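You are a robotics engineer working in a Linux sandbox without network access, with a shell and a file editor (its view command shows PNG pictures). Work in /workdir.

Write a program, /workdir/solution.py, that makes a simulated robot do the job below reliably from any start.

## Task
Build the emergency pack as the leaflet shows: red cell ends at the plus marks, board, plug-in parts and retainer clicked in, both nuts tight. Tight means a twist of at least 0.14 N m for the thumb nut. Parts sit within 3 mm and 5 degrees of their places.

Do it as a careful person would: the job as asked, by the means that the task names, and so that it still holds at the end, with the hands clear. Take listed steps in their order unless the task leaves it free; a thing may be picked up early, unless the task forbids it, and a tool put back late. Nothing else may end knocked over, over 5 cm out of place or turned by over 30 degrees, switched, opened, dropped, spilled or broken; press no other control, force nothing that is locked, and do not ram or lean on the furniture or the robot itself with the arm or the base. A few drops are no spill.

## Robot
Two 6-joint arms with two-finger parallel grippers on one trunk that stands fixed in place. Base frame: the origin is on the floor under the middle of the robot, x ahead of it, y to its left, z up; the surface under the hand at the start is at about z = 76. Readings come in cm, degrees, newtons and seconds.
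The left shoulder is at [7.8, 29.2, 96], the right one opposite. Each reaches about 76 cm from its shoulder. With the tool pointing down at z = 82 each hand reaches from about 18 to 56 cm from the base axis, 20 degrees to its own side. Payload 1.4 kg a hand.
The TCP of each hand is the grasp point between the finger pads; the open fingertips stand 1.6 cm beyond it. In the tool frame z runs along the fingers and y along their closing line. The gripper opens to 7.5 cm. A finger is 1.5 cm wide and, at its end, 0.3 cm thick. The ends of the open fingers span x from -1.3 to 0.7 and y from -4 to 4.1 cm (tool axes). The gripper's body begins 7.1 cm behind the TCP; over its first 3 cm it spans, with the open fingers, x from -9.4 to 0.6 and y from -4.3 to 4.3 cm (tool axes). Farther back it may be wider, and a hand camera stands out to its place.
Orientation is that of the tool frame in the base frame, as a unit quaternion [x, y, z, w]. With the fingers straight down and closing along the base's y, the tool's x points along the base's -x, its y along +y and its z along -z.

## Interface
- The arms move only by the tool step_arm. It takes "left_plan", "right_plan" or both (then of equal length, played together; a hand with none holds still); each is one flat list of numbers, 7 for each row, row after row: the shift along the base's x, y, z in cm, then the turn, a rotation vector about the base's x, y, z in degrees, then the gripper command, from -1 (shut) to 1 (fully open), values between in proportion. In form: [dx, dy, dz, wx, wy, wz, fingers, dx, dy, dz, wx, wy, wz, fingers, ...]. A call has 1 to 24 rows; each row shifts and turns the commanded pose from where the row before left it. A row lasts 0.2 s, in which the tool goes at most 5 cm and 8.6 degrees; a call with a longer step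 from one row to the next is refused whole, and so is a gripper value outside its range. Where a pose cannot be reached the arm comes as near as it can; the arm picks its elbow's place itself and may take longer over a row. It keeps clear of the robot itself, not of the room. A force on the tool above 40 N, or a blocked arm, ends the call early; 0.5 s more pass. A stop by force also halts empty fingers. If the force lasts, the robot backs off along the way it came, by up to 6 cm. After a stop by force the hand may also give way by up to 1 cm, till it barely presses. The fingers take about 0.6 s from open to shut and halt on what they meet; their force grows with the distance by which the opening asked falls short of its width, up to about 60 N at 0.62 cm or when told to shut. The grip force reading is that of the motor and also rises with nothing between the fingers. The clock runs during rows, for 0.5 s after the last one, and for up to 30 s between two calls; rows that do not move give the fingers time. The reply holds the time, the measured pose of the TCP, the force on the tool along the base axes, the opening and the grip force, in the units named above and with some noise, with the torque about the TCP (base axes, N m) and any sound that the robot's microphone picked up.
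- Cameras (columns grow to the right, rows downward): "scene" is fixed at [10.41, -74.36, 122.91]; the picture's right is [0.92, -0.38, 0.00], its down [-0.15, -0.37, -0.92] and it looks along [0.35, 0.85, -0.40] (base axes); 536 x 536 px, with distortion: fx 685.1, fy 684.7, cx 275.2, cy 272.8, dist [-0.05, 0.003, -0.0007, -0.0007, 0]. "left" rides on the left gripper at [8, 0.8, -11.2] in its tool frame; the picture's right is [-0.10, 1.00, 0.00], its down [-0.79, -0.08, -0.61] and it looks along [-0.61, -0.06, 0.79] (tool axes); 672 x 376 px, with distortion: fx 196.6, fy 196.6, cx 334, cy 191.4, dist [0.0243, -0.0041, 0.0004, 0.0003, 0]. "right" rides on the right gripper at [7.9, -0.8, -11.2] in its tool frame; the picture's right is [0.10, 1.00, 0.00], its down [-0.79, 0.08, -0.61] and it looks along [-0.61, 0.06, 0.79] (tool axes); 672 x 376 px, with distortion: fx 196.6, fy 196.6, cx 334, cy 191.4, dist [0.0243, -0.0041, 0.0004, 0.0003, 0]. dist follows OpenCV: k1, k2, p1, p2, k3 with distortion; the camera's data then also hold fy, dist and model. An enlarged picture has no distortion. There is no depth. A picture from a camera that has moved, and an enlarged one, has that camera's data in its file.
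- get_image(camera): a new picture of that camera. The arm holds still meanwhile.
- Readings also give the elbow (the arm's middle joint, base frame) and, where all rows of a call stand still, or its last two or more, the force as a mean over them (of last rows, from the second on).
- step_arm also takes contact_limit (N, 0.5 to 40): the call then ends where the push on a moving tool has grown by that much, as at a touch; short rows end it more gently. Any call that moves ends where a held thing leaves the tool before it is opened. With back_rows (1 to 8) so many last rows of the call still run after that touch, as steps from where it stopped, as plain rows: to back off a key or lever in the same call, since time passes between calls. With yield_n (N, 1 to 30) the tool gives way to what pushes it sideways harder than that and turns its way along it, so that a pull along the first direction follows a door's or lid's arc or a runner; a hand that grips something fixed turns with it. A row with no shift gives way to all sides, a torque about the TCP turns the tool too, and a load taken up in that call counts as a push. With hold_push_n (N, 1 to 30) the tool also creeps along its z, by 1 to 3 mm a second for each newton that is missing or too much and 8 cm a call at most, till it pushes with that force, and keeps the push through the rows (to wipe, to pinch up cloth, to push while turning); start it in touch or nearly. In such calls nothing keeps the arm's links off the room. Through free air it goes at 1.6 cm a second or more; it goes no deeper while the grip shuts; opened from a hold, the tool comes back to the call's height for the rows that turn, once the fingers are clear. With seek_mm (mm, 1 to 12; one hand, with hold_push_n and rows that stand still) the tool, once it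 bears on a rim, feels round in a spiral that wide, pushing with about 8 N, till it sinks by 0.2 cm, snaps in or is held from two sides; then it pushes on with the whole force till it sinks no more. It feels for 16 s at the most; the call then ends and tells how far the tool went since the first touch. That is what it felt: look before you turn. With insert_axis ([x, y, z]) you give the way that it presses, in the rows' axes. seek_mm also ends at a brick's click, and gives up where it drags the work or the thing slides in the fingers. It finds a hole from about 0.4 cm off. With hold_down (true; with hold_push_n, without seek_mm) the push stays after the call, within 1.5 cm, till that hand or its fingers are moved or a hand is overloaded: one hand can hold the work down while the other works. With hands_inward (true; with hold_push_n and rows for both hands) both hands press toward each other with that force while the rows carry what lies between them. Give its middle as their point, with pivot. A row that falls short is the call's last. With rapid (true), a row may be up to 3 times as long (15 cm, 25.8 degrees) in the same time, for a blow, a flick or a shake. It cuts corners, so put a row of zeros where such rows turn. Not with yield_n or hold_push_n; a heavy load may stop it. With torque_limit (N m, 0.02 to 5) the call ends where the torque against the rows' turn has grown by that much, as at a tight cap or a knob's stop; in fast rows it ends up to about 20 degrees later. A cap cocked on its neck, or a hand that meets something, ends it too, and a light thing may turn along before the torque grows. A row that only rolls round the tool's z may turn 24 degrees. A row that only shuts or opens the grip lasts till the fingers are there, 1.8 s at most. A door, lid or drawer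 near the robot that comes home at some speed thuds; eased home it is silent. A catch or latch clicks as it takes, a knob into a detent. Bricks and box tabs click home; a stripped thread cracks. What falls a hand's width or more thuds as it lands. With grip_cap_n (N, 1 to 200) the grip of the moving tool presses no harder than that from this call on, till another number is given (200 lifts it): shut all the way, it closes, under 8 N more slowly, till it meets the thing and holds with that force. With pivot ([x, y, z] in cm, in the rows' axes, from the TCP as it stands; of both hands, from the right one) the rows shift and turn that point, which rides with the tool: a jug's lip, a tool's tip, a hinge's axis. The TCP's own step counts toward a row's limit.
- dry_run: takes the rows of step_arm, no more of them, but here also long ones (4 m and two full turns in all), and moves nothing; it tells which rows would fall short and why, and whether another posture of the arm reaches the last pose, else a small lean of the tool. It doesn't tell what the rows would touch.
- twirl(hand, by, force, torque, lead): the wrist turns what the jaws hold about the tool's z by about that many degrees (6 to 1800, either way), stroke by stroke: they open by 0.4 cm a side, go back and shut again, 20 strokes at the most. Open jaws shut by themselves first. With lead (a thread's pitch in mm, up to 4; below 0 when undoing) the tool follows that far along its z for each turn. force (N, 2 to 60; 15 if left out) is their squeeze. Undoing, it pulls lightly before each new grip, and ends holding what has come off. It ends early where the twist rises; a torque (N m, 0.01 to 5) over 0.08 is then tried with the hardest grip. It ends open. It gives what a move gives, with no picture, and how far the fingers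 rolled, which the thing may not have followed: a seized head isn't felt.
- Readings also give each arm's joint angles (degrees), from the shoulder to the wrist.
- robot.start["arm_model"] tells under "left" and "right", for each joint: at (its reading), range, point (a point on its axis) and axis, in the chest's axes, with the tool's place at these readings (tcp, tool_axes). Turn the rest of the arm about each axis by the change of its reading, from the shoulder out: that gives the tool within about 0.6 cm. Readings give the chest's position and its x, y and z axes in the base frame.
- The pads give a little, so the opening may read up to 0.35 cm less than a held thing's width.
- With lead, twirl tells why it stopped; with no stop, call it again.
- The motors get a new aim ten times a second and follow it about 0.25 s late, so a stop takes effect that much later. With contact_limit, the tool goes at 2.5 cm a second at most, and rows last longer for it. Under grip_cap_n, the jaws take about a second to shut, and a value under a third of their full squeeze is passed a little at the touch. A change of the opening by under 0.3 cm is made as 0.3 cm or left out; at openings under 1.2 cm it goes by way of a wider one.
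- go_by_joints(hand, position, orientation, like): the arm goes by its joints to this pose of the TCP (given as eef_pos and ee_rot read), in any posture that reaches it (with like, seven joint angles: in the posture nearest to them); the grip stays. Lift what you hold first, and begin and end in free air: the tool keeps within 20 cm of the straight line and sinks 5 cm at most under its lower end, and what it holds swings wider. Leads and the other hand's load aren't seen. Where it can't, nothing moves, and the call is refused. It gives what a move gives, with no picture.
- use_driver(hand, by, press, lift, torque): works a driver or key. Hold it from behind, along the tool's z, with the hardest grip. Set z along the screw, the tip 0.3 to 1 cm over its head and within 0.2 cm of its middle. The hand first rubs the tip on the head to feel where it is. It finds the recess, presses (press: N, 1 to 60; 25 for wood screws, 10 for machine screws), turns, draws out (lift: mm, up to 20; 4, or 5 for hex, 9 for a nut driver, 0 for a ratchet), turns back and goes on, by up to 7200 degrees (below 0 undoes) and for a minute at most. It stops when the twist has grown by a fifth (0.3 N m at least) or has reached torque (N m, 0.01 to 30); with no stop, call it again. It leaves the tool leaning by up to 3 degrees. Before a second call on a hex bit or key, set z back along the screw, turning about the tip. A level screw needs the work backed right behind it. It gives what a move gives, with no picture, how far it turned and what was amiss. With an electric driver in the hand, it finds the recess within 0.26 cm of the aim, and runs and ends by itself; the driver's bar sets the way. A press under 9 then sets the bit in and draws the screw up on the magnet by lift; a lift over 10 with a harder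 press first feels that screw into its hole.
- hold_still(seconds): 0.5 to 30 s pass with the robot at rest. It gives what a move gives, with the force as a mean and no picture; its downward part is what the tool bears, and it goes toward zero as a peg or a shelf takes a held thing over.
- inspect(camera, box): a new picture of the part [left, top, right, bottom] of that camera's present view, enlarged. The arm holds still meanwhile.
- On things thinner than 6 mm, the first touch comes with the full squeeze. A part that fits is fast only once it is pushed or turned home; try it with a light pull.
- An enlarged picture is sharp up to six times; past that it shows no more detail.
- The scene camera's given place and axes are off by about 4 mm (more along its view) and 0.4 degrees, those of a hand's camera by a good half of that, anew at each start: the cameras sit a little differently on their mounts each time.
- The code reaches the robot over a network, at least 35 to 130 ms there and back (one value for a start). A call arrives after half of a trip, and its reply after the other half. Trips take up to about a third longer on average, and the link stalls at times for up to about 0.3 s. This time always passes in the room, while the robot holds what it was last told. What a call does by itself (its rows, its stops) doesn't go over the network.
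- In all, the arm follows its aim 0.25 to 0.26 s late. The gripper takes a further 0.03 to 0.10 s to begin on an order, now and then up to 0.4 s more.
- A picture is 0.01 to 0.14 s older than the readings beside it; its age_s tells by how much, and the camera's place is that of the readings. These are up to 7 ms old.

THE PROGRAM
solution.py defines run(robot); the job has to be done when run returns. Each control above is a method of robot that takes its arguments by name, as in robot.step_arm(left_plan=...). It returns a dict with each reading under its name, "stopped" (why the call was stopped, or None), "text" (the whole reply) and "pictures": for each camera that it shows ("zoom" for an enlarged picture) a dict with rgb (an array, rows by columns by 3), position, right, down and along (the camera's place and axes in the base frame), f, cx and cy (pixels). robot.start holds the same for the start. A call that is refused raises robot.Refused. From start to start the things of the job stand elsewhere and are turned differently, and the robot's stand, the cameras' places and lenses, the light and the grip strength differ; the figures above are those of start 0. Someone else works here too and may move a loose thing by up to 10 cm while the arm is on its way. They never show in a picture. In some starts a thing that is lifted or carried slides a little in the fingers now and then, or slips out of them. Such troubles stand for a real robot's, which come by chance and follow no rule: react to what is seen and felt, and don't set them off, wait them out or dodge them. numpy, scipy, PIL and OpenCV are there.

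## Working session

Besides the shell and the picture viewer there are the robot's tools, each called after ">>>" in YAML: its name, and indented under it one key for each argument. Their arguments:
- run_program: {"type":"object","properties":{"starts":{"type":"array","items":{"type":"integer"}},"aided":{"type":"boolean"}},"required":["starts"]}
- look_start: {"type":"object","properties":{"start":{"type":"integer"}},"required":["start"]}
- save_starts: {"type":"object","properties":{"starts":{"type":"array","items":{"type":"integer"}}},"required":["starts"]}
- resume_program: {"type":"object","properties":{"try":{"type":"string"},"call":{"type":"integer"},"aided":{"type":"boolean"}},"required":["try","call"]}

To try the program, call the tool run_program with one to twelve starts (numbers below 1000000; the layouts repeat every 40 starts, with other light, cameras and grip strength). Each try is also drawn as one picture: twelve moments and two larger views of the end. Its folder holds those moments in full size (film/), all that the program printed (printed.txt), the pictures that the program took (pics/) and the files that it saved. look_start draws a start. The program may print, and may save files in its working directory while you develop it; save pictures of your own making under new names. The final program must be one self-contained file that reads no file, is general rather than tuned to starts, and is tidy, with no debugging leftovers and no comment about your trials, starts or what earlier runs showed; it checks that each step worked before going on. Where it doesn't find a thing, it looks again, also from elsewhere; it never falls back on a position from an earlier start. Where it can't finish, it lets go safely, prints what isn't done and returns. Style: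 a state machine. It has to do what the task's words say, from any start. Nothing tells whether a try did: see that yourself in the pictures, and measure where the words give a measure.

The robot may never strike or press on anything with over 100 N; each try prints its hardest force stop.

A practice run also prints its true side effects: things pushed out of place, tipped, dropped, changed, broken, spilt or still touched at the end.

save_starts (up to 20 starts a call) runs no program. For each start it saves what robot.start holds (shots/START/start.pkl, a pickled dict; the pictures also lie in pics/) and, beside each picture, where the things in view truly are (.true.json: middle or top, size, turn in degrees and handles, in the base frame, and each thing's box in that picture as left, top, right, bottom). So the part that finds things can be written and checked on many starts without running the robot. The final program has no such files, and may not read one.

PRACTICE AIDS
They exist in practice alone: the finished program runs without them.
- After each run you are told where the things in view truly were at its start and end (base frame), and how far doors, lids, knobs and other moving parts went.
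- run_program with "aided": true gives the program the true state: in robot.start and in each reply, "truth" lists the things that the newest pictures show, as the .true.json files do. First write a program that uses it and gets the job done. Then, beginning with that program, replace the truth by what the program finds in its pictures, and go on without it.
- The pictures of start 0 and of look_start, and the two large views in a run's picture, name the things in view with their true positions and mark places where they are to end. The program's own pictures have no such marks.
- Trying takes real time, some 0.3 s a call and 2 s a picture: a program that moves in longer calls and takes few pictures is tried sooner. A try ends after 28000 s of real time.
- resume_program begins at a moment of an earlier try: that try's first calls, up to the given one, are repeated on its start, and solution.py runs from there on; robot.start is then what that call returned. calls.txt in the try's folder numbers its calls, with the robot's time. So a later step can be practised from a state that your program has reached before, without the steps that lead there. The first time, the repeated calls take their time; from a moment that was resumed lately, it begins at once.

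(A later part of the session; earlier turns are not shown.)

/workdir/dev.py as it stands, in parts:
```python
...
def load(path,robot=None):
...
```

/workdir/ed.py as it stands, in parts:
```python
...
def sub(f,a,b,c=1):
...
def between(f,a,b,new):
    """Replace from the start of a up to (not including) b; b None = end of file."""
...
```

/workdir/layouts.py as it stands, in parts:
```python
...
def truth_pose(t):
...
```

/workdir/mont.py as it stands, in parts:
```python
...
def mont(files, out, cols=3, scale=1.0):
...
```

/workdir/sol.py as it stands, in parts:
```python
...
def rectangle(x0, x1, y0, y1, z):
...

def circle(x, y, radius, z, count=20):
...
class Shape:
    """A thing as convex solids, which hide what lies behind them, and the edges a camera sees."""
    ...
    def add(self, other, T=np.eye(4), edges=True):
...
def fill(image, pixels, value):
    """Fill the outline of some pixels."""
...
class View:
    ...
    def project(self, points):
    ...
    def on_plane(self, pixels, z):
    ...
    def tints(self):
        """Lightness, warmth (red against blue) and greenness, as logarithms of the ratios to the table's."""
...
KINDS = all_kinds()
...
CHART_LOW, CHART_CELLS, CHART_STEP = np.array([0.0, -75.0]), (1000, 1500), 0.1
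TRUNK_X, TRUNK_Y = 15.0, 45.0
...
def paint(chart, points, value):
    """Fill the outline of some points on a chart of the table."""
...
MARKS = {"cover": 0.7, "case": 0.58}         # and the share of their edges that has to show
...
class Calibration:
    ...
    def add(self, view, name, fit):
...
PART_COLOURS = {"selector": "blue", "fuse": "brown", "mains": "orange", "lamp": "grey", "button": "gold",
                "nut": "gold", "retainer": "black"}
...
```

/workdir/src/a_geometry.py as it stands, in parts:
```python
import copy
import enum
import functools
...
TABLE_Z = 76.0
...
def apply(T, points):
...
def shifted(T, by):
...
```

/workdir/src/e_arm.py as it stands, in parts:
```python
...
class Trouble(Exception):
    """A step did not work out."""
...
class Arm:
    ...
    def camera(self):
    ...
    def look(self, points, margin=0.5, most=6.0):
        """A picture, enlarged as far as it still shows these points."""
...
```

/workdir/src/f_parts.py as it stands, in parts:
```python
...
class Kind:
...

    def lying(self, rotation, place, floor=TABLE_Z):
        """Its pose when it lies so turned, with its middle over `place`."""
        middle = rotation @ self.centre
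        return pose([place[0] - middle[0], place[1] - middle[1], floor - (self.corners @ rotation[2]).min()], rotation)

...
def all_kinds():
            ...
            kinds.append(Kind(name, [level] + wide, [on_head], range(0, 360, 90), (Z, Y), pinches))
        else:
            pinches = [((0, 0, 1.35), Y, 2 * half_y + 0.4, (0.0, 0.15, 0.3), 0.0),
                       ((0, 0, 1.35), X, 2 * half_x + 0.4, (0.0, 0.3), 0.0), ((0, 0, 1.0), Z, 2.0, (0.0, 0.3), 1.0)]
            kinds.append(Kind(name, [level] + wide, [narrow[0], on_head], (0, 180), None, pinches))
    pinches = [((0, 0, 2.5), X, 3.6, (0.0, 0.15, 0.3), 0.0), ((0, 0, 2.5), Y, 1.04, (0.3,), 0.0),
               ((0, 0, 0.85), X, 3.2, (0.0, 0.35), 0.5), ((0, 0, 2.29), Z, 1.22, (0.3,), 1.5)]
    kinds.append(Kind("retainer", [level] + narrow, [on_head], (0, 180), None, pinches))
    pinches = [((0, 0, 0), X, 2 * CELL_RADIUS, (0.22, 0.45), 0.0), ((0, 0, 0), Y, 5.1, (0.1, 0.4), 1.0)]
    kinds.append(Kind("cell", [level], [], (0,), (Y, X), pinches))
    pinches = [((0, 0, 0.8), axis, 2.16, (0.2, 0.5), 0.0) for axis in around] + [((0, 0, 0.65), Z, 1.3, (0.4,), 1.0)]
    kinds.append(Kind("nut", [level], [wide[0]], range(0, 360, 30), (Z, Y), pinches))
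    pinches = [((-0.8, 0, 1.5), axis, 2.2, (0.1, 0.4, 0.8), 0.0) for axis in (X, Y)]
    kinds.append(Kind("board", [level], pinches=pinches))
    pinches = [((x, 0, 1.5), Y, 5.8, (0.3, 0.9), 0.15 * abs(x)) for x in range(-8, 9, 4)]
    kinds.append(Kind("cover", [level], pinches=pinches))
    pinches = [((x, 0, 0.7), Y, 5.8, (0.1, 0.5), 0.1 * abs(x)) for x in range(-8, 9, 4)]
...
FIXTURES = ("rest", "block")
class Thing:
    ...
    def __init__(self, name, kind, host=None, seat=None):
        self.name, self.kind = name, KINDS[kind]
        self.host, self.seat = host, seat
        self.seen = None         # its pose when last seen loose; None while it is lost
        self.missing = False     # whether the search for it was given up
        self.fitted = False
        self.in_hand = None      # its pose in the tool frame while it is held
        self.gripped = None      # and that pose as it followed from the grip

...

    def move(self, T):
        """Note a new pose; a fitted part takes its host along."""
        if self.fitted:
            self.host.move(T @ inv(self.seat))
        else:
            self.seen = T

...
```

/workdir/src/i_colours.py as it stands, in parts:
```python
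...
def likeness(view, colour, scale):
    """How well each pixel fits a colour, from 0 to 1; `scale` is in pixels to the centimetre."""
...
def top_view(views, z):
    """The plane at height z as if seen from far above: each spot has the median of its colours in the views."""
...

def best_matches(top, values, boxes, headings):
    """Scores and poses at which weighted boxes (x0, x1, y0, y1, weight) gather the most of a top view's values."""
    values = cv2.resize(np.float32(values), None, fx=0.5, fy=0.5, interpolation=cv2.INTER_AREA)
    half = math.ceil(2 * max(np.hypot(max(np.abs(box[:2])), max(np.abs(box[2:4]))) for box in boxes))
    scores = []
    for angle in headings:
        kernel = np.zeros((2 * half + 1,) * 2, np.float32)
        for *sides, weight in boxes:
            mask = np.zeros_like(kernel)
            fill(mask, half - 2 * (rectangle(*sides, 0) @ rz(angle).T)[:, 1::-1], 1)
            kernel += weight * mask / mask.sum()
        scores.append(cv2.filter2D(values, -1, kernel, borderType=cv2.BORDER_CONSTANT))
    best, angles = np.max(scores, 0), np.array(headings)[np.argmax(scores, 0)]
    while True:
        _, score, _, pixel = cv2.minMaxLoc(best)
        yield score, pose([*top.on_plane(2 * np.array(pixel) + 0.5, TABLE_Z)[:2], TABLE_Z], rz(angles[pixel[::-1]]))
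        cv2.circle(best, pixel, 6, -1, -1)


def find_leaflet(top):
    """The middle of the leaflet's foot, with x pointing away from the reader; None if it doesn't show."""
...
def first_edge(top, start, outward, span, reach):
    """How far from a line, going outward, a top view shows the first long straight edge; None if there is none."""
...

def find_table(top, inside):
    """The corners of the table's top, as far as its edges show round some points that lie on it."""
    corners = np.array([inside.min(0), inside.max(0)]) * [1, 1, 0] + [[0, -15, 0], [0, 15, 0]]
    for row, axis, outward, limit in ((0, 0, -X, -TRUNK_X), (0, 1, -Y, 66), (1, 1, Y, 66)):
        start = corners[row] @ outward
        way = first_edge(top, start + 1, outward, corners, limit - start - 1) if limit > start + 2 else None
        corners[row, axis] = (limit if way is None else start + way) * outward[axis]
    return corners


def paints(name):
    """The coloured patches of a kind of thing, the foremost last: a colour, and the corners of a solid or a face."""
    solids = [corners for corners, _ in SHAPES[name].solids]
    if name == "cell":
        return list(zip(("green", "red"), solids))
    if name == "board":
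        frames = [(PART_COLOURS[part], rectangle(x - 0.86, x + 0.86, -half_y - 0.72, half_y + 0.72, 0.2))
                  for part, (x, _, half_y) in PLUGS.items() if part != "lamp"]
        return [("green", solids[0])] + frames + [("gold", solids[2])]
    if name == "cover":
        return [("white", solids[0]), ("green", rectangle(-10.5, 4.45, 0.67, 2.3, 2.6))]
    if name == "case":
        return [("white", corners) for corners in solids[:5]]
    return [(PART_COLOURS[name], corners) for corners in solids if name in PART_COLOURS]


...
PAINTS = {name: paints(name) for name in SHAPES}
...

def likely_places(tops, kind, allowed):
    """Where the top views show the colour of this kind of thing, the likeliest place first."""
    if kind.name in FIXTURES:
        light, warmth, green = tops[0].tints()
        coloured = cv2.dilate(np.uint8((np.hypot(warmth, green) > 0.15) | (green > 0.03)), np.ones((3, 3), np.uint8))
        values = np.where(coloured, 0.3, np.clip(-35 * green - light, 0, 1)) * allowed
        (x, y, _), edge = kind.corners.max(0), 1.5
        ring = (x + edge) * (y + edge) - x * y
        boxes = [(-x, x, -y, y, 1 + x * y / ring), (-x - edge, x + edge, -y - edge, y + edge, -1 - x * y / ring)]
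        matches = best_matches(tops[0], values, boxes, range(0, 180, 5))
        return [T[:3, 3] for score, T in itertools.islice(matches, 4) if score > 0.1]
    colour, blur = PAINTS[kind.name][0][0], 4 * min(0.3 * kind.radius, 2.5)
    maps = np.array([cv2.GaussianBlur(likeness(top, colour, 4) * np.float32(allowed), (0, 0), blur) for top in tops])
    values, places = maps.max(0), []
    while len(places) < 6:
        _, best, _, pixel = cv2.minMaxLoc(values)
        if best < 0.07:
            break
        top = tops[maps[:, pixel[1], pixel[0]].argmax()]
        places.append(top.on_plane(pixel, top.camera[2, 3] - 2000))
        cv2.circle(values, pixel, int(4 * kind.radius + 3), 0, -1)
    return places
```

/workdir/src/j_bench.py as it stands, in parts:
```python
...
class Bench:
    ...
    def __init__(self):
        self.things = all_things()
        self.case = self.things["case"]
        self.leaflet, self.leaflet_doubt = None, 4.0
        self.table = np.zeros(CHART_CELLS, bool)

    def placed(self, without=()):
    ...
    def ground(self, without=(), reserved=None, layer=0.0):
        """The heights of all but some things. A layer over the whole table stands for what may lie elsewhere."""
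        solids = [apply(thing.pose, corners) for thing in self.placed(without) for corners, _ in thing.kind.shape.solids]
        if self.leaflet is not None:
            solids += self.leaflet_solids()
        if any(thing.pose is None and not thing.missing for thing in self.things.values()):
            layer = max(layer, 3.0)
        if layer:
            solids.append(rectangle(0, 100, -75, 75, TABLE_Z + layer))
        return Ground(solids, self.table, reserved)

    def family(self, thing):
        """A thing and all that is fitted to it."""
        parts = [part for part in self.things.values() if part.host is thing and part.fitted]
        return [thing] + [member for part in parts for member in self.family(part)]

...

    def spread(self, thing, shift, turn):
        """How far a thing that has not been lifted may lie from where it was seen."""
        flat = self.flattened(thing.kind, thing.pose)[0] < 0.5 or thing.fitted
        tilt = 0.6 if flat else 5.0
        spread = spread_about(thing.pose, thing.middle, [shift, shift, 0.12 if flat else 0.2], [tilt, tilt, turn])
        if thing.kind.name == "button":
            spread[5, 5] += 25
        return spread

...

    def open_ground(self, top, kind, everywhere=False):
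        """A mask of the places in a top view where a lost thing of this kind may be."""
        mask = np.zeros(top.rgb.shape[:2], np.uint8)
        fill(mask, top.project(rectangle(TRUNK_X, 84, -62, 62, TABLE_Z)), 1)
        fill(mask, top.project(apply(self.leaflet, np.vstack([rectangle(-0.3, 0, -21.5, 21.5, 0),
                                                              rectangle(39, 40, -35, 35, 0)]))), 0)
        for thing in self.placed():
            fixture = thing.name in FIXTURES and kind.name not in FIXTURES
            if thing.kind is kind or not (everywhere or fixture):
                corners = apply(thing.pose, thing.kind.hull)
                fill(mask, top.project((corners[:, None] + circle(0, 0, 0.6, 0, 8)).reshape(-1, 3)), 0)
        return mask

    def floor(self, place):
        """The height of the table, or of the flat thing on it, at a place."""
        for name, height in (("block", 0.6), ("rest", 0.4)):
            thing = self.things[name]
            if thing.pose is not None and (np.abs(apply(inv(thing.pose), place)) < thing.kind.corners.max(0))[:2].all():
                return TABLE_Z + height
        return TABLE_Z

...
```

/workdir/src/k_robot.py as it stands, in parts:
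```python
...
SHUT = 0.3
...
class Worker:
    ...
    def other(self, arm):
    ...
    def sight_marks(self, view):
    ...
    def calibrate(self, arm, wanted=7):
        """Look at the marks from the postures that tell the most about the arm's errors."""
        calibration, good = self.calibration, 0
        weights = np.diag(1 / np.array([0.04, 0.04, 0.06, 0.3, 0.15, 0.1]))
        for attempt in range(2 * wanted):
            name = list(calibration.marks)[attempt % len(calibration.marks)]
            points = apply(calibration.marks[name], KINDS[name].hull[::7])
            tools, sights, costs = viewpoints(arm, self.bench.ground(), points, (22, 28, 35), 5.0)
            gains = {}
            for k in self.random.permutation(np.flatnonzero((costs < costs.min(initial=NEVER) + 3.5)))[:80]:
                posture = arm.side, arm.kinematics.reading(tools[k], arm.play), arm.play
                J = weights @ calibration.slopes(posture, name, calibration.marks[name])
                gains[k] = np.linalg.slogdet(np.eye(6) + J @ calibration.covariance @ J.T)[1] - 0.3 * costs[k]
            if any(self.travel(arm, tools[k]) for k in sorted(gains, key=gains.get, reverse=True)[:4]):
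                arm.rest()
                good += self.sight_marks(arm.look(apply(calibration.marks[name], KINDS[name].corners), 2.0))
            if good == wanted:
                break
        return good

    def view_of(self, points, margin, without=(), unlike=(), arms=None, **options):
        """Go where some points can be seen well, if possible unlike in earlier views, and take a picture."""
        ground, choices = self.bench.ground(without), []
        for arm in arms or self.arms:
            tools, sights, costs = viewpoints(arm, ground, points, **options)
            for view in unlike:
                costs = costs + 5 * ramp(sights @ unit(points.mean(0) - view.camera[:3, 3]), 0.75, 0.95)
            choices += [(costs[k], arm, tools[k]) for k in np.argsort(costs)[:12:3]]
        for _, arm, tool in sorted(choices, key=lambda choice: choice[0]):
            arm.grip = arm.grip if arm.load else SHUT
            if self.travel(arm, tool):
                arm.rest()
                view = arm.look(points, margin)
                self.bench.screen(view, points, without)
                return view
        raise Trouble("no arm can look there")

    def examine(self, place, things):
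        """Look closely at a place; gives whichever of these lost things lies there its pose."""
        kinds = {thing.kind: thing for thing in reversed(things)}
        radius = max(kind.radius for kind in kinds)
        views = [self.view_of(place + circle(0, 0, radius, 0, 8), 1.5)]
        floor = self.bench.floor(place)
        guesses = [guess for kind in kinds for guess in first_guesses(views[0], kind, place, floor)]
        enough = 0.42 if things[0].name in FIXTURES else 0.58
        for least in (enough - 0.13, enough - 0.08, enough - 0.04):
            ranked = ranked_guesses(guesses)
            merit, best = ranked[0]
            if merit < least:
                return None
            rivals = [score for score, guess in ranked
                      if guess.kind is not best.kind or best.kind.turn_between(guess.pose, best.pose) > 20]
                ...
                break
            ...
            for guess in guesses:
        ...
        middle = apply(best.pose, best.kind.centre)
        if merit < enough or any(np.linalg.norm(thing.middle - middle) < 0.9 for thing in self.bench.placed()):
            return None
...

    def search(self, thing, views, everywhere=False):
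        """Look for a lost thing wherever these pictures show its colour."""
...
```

View /workdir/tmp/m.png

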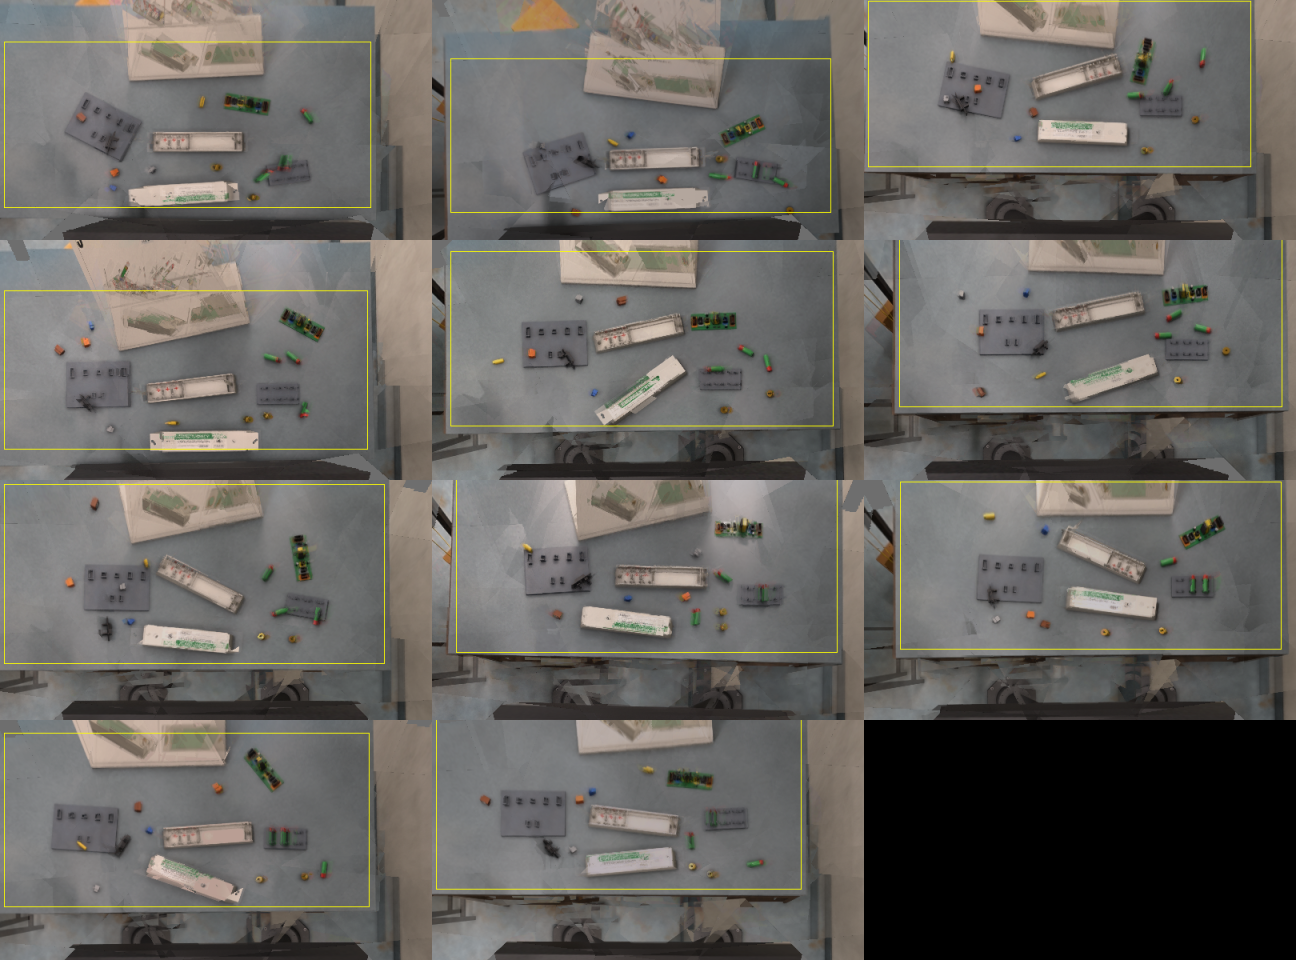

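```bash
cd /workdir && cat > tmp/t6.py <<'E'
from dev import *
from mont import mont
tops=load('tmp/tops.pkl'); ims=[]
for k,(T,truth,b) in tops.items():
    off=(b.case.middle-truth['case'][0]['centre'])*[1,1,0]; out=[]; row=[]
    for name in ['selector','button','nut','mains','fuse','lamp','retainer']:
        t=truth[name][0]; top=T[1]; u,v=top.project(t['centre']+off).round().astype(int)
        light,warmth,green=(a[v-5:v+6,u-5:u+6].ravel() for a in top.tints()); sat=np.hypot(warmth,1.15*green); i=np.argsort(-sat)[:12]
        hue=np.degrees(np.arctan2(1.15*green[i].mean(),warmth[i].mean()))
        like=cv2.GaussianBlur(likeness(top,PART_COLOURS[name],4),(0,0),4*0.3*KINDS[name].radius)[v-5:v+6,u-5:u+6].max()
        out.append(f'{name[:4]} h{hue:.0f} s{sat[i].mean():.2f} {like:.2f}' if name not in('lamp','retainer') else f'{name[:4]} {like:.2f}')
        row.append(cv2.resize(top.rgb[v-12:v+12,u-12:u+12,::-1],None,fx=4,fy=4,interpolation=cv2.INTER_CUBIC))
    print(k,' | '.join(out)); ims.append(np.vstack(row))
mont(ims,'tmp/m.png',11,1)
E
./py tmp/t6.py
```

```text
start0/ sele h-165 s0.54 0.90 | butt h19 s1.27 0.88 | nut h16 s1.40 0.96 | main h-1 s1.31 0.94 | fuse h-10 s0.69 0.93 | lamp 0.85 | reta 0.51
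start16 sele h-174 s0.88 0.96 | butt h23 s1.32 0.84 | nut h17 s1.43 0.93 | main h7 s1.46 0.90 | fuse h-11 s0.76 0.92 | lamp 0.30 | reta 0.70
start7/ sele h-172 s0.78 0.95 | butt h19 s1.11 0.81 | nut h16 s1.22 0.95 | main h-2 s1.33 0.95 | fuse h-8 s0.88 0.96 | lamp 0.92 | reta 0.81
start1/ sele h-170 s0.51 0.83 | butt h19 s1.37 0.80 | nut h15 s1.35 0.95 | main h-1 s1.12 0.96 | fuse h-9 s0.80 0.94 | lamp 0.85 | reta 0.72
start10 sele h-172 s0.75 0.95 | butt h20 s1.20 0.85 | nut h16 s1.39 0.94 | main h-1 s1.24 0.96 | fuse h-6 s0.96 0.98 | lamp 0.87 | reta 0.65
start13 sele h-175 s0.84 0.95 | butt h21 s1.24 0.78 | nut h17 s1.11 0.95 | main h-3 s1.05 0.92 | fuse h-9 s0.63 0.96 | lamp 0.81 | reta 0.76
start14 sele h-172 s0.77 0.95 | butt h20 s1.44 0.81 | nut h18 s0.83 0.94 | main h-1 s1.13 0.96 | fuse h-9 s0.68 0.92 | lamp 0.95 | reta 0.83
start19 sele h-173 s0.82 0.98 | butt h19 s1.31 0.79 | nut h13 s1.06 0.90 | main h-0 s1.23 0.96 | fuse h-10 s0.74 0.94 | lamp 0.84 | reta 0.83
start2/ sele h-174 s0.86 0.99 | butt h20 s1.18 0.92 | nut h17 s1.24 0.95 | main h2 s1.20 0.96 | fuse h-7 s0.87 0.96 | lamp 0.88 | reta 0.68
start5/ sele h-172 s0.85 0.98 | butt h19 s1.30 0.86 | nut h14 s0.80 0.87 | main h4 s1.37 0.98 | fuse h-10 s0.79 0.96 | lamp 0.81 | reta 0.72
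start9/ sele h-175 s0.87 0.99 | butt h19 s1.04 0.91 | nut h16 s0.75 0.85 | main h-2 s1.06 0.97 | fuse h-7 s0.85 0.95 | lamp 0.84 | reta 0.78
```

View /workdir/tmp/m.png

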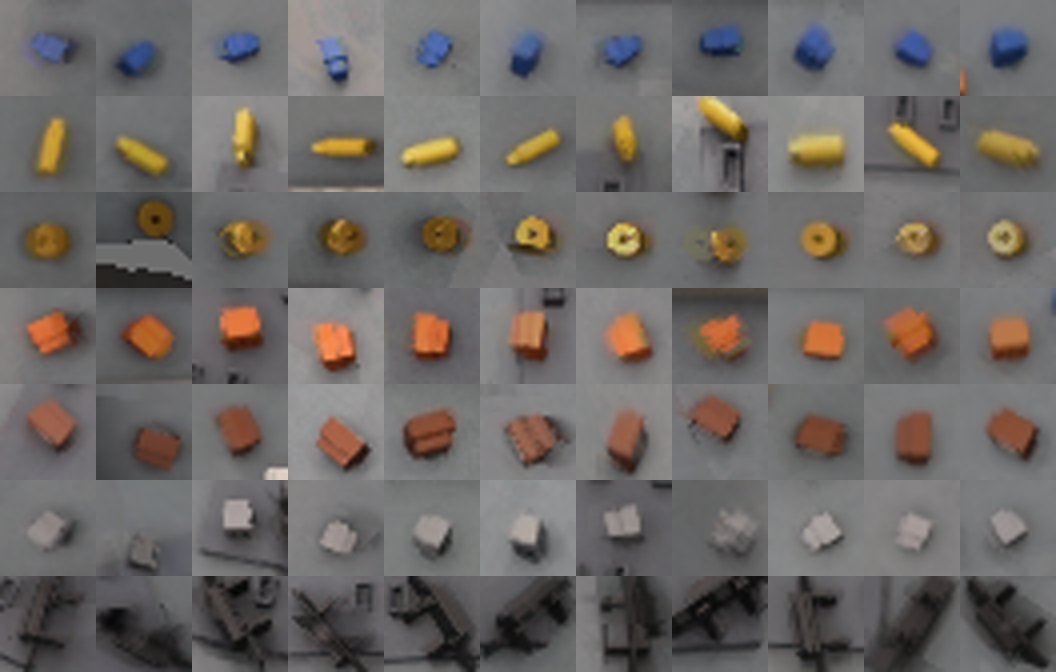

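```bash
cd /workdir && cat > tmp/e.py <<'E'
from ed import *
# ---- candidates
between('i_colours.py','def find_table(top, inside):','def paints(name):','''def find_table(top, inside):
    """Two corners of the table's top, as far as its edges show round some points that lie on it."""
    corners = np.array([inside.min(0) - 15 * Y, inside.max(0) + 15 * Y]) * [1, 1, 0]
    for row, outward, limit in ((0, -X, -TRUNK_X), (0, -Y, 66), (1, Y, 66), (1, X, 90)):
        start = corners[row] @ outward
        way = first_edge(top, start + 1, outward, corners, limit - start - 1) if limit > start + 2 else None
        corners[row] += outward * (max(limit - start, 0) if way is None else way)
    return corners


''')
between('i_colours.py','def likely_places(',None,'''def likely_places(tops, kind, allowed):
    """Where the top views show the colour of this kind of thing, the likeliest place first."""
    if kind.radius > 6:
        if kind.name in FIXTURES:
            light, warmth, green = tops[0].tints()
            coloured = np.uint8((np.hypot(warmth, green) > 0.15) | (green > 0.03))
            values = np.where(cv2.dilate(coloured, np.ones((3, 3))), 0.3, np.clip(-35 * green - light, 0, 1))
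        else:
            values = likeness(tops[kind.name != "board"], PAINTS[kind.name][0][0], 4)
            values = cv2.morphologyEx(np.float32(values), cv2.MORPH_CLOSE, np.ones((9, 9)))
        (x, y, _), edge = kind.corners.max(0), 1.5
        inner = x * y / ((x + edge) * (y + edge) - x * y)
        boxes = [(-x, x, -y, y, 1 + inner), (-x - edge, x + edge, -y - edge, y + edge, -1 - inner)]
        matches = best_matches(tops[0], values * (allowed > 0), boxes, range(0, 180, 5))
        return [T[:3, 3] for score, T in itertools.islice(matches, 4) if score > 0.1]
    colour, blur = PAINTS[kind.name][0][0], 1.2 * kind.radius
    maps = [np.float32(likeness(top, colour, 4)) * (allowed > 0) for top in tops]
    maps = np.array([cv2.GaussianBlur(m, (0, 0), blur) - cv2.GaussianBlur(m, (0, 0), 3 * blur) for m in maps])
    values, places = maps.max(0) * (allowed if colour == "grey" else np.float32(allowed > 0)), []
    while len(places) < 7:
        _, best, _, pixel = cv2.minMaxLoc(values)
        if best < 0.04:
            break
        top = tops[maps[:, pixel[1], pixel[0]].argmax()]
        places.append(top.on_plane(pixel, top.camera[2, 3] - 2000))
        cv2.circle(values, pixel, int(4 * kind.radius + 3), 0, -1)
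    return places
''')
between('j_bench.py','    def open_ground(','    def floor(','''    def open_ground(self, top, kind, everywhere=False):
        """For each spot of a top view, how likely a lost thing of this kind is to show there (0 to 1)."""
        chance = np.zeros(top.rgb.shape[:2], np.float32)
        (near, right, _), (far, left, _) = self.table_corners
        fill(chance, top.project(rectangle(near - 3, far, right, left, TABLE_Z)), 1)
        for glow, value in ((2.5, 0.3), (0.6, 0)):
            for thing in self.placed():
                fixture = thing.name in FIXTURES and kind.name not in FIXTURES
                if (thing.kind is kind or not (everywhere or fixture)) and (not value or thing.name in MARKS):
                    corners = apply(thing.pose, thing.kind.hull)
                    fill(chance, top.project((corners[:, None] + circle(0, 0, glow, 0, 8)).reshape(-1, 3)), value)
        behind = np.vstack([rectangle(-0.5, 0, -21.5, 21.5, 0), rectangle(39, 40, -35, 35, 0)])
        fill(chance, top.project(apply(self.leaflet, behind)), 0)
        return chance

''')
sub('j_bench.py','''        self.table = np.zeros(CHART_CELLS, bool)
''','''        self.table, self.table_corners = np.zeros(CHART_CELLS, bool), None

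    def map_out(self, top):
        """Find the leaflet and the table's edges in a top view; tells whether they show."""
        self.leaflet = find_leaflet(top)
        if self.leaflet is None:
            return False
        inside = [apply(thing.pose, thing.kind.hull) for thing in self.placed()]
        self.table_corners = find_table(top, np.vstack(inside + [apply(self.leaflet, rectangle(0, 9, -21, 21, 0))]))
        (near, right, _), (far, left, _) = self.table_corners
        chart = np.zeros(CHART_CELLS, np.uint8)
        paint(chart, rectangle(max(near, 19), min(far, self.leaflet[0, 3] + 12), max(right, -52), min(left, 52), 0), 1)
        self.table = chart > 0
        return True

    def lost(self):
        return [thing for thing in self.things.values() if thing.pose is None and not thing.fitted and not thing.missing]

    def lose_near(self, place, reach):
        """Give up what is known of the loose things near a place."""
        for thing in self.placed():
            near = np.linalg.norm((apply(thing.pose, thing.kind.hull) - place)[:, :2], axis=1).min() < reach
            if near and thing.host is not None and not thing.fitted:
                thing.lose()
''')
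sub('j_bench.py','''        if any(thing.pose is None and not thing.missing for thing in self.things.values()):
''','''        if self.lost():
''')
between('j_bench.py','    def family(','    def spread(','''    def parts(self, thing):
        return [part for part in self.things.values() if part.host is thing and part.fitted]

    def family(self, thing):
        """A thing and all that is fitted to it."""
        return [thing] + [member for part in self.parts(thing) for member in self.family(part)]

    def assembly(self, thing):
        """The shape of a thing with all that is fitted to it."""
        if not self.parts(thing):
            return thing.kind.shape
        shape = Shape().add(thing.kind.shape)
        for part in self.parts(thing):
            shape.add(self.assembly(part), part.seat)
        return shape

''')
between('f_parts.py','        self.missing = False','    def move(','''        self.last = None         # where it was when it got lost
        self.missing = False     # whether the search for it was given up
        self.fitted = False
        self.in_hand = None      # its pose in the tool frame while it is held
        self.gripped = None      # and that pose as it followed from the grip

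    @property
    def pose(self):
        return self.seen if not self.fitted else None if self.host.pose is None else self.home

    def lose(self, place=None):
        """Note that it is not where it was thought to be; a fitted part is lost with its host."""
        if self.fitted:
            return self.host.lose()
        self.last = self.middle if place is None else place
        self.seen = self.in_hand = None

''')
sub('f_parts.py','(0.22, 0.45), 0.0), ((0, 0, 0), Y, 5.1, (0.1, 0.4), 1.0)]','(0.3,), 0.0), ((0, 0, 0), Y, 5.0, (0.15, 0.4), 1.0)]')
# ---- examine / search
sub('k_robot.py','''        kinds = {thing.kind: thing for thing in reversed(things)}
''','''        kinds = {thing.kind.shaped(self.bench.assembly(thing)): thing for thing in reversed(things)}
''')
sub('k_robot.py','''        if merit < enough or any(np.linalg.norm(thing.middle - middle) < 0.9 for thing in self.bench.placed()):''',
 '''        if merit < enough or any(np.linalg.norm(thing.middle - middle) < 0.7 for thing in self.bench.placed()):''')
sub('f_parts.py','''    def lying(self,''','''    def shaped(self, shape):
        """This kind with another shape, as it has with parts fitted."""
        if shape is self.shape:
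            return self
        kind = copy.copy(self)
        kind.shape = shape
        return kind

    def lying(self,''')
between('k_robot.py','    def search(',None,'''    def search(self, thing, tops, everywhere=False):
        """Look for a lost thing wherever these top views show its colour."""
        colour = PART_COLOURS.get(thing.kind.name)
        for place in likely_places(tops, thing.kind, self.bench.open_ground(tops[0], thing.kind, everywhere)):
            same = [other for other in self.bench.lost()
                    if other is not thing and colour and PART_COLOURS.get(other.kind.name) == colour]
            with contextlib.suppress(OutOfSight):
                if thing.pose is None:
                    self.examine(place, [thing] + same)

    def look_round(self, place):
        """Pictures of the table round a place."""
        views = []
        for _ in range(3):
            with contextlib.suppress(OutOfSight):
                points = circle(*place[:2], 11, TABLE_Z + 1, 8)
                views.append(self.view_of(points, 5.0, unlike=views, distances=(29, 36, 45)))
        return views
''')
sub('k_robot.py','raise Trouble("no arm can look there")','raise OutOfSight("no arm can look there")')
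sub('e_arm.py','''PLAY =''','''class OutOfSight(Trouble):
    """No hand's camera can be brought to show a place."""


PLAY =''')
sub('a_geometry.py','import copy\n','import contextlib\nimport copy\n')
sub('k_robot.py','''        for arm in arms or self.arms:
''','''        for arm in (arm for arm in self.arms if arm.load is None):
''')
sub('k_robot.py','unlike=(), arms=None, **options','unlike=(), **options')
sub('k_robot.py','arm.grip = arm.grip if arm.load else SHUT','arm.grip = SHUT')
sub('k_robot.py','''                good += self.sight_marks(arm.look(apply(calibration.marks[name], KINDS[name].corners), 2.0))
''','''                view = arm.look(apply(calibration.marks[name], KINDS[name].corners), 2.0)
                good += self.sight_marks(view)
                shown[name] = (view, name) in calibration.sightings
''')
sub('k_robot.py','''        """Look at the marks from the postures that tell the most about the arm's errors."""
        calibration, good = self.calibration, 0
''','''        """Look at the marks from the postures that tell the most about the arm's errors; tells which last showed."""
        calibration, good, shown = self.calibration, 0, {}
''')
sub('k_robot.py','''                break
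        return good
''','''                break
        return shown
''')
sub('i_colours.py','''def best_matches(''','''def top_views(views):
    """Top views at the heights of small parts."""
    return [top_view(views, TABLE_Z + z) for z in (0.6, 1.3)]


def best_matches(''')
E
PYTHONPATH=. python3 tmp/e.py; python3 build.py; cat > tmp/t5.py <<'E'
from dev import *
from mont import mont
import layouts
tops=load('tmp/tops.pkl'); ims=[]
for k,(T,truth,b) in tops.items():
    b.map_out(T[0]); c=b.table_corners
    off=(b.case.middle-truth['case'][0]['centre'])*[1,1,0]; out=[]
    for name in ['cover','case','board','block','rest','cell 1','cell 2','cell 3','nut 1','nut 2','selector','button','mains','fuse','retainer','lamp']:
        th=b.things[name]; was=th.seen; th.seen=None; allowed=b.open_ground(T[1],th.kind)
        P=likely_places(T[1:],th.kind,allowed); L=truth.get(th.kind.name,[])
        if was is not None: L=[{'centre':apply(was,th.kind.centre)-off}]
        if not L: out.append(name[:4]+'?'); continue
        done=[t.middle for t in b.placed() if t.kind is th.kind]
        L=[t for t in L if all(np.linalg.norm(t['centre']+off-d)>0.5 for d in done)]
        D=np.array([[np.linalg.norm((p-t['centre']-off)[:2]) for t in L] for p in P]).reshape(-1,len(L)); ok=np.flatnonzero(D.min(1)<2) if len(P) else []
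        out.append(f"{name[:3]}:{ok[0]}({D[ok[0]].min():.1f})" if len(ok) else f"{name[:4]}:MISS({D.min(initial=99):.1f})")
        t=L[D[ok[0]].argmin() if len(ok) else 0]; th.seen=shifted(layouts.truth_pose(t),off) if was is None else was
    print(k,c[:,:2].ravel().round(),' '.join(out))
E
./py tmp/t5.py
```

```text
2236 lines
start0/ [ 19. -48.  81.  66.] cov:0(1.0) cas:0(0.2) boa:0(0.3) blo:0(0.2) res:0(0.6) cel:0(0.9) cel:0(1.0) cel:0(0.7) nut:0(0.2) nut:0(0.1) sel:0(0.3) but:0(0.9) mai:0(0.5) fus:0(0.3) ret:0(0.3) lam:0(0.1)
start16 [ 18. -57.  75.  62.] cov:0(0.8) cas:0(0.3) boa:0(0.8) blo:0(1.3) res:0(1.4) cel:0(0.6) cel:0(1.8) cel:0(0.8) nut:0(1.5) nut:0(0.7) sel:0(0.6) but:0(1.1) mai:0(0.2) fus:0(0.9) ret:0(1.2) lam:0(1.5)
start7/ [ 32. -53.  90.  66.] cov:0(0.3) cas:0(0.3) boa:2(0.5) blo:0(0.3) res:0(0.5) cel:0(1.0) cel:0(1.1) cel:0(1.0) nut:0(0.3) nut:0(0.2) sel:0(0.3) but:0(0.7) mai:0(0.1) fus:0(0.2) ret:0(0.4) lam:0(0.4)
start1/ [ 19. -48.  90.  66.] cov:0(1.1) cas:0(0.2) boa:0(0.6) blo:0(1.1) res:0(0.5) cel:0(1.5) cel:0(1.2) cel:0(1.2) nut:0(0.4) nut:0(0.6) sel:0(0.9) but:0(0.7) mai:0(1.1) fus:0(1.1) ret:0(1.2) lam:0(0.5)
start10 [ 26. -58.  90.  61.] cov:0(0.4) cas:0(0.1) boa:0(0.4) blo:0(0.9) res:0(0.4) cel:0(0.9) cel:0(1.2) cel:0(1.7) nut:0(0.5) nut:0(0.6) sel:0(0.4) but:0(0.6) mai:0(0.3) fus:0(1.0) ret:0(1.1) lam:0(0.3)
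start13 [ 32. -63.  90.  56.] cov:0(0.3) cas:0(0.1) boa:0(1.9) blo:0(0.4) res:0(0.1) cel:0(1.0) cel:0(1.0) cel:0(1.1) nut:0(0.2) nut:0(0.2) sel:0(0.9) but:0(0.5) mai:0(0.2) fus:0(0.4) ret:0(0.2) lam:0(0.9)
start14 [ 27. -53.  90.  66.] cov:0(0.5) cas:0(0.2) boa:0(0.8) blo:0(0.4) res:0(0.4) cel:0(1.1) cel:0(0.8) cel:0(0.8) nut:0(0.0) nut:0(0.1) sel:0(0.3) but:0(0.3) mai:0(0.1) fus:0(1.4) ret:0(1.4) lam:0(0.3)
start19 [ 31. -59.  90.  60.] cov:0(0.3) cas:0(0.3) boar:MISS(2.4) blo:0(0.4) res:0(1.2) cel:0(1.2) cel:0(1.1) cel:0(1.5) nut:0(0.4) nut:0(0.3) sel:0(0.4) but:0(0.9) mai:0(0.1) fus:0(1.0) ret:0(0.6) lam:1(0.8)
start2/ [ 32. -63.  90.  56.] cov:0(0.6) cas:0(0.0) boa:0(0.9) blo:0(0.9) res:0(0.5) cel:0(0.4) cel:0(0.2) cel:0(0.4) nut:0(0.7) nut:0(0.2) sel:0(0.7) but:0(1.3) mai:0(0.5) fus:0(0.3) ret:0(1.0) lam:0(0.2)
start5/ [ 26. -48.  90.  66.] cov:0(0.5) cas:0(0.4) boa:0(0.7) blo:0(0.4) res:0(0.2) cel:0(1.0) cel:0(0.1) cel:0(0.1) nut:0(0.4) nut:0(0.4) sel:0(0.4) but:0(0.1) mai:0(0.4) fus:0(0.2) ret:0(1.5) lam:0(0.1)
start9/ [ 31. -48.  90.  66.] cov:0(0.4) cas:0(0.1) boa:0(1.0) blo:0(0.0) res:0(0.2) cel:0(0.3) cel:0(0.7) cel:0(1.3) nut:0(0.2) nut:0(0.3) sel:0(0.6) but:0(0.3) mai:0(0.5) fus:0(0.8) ret:0(0.3) lam:0(0.4)
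```

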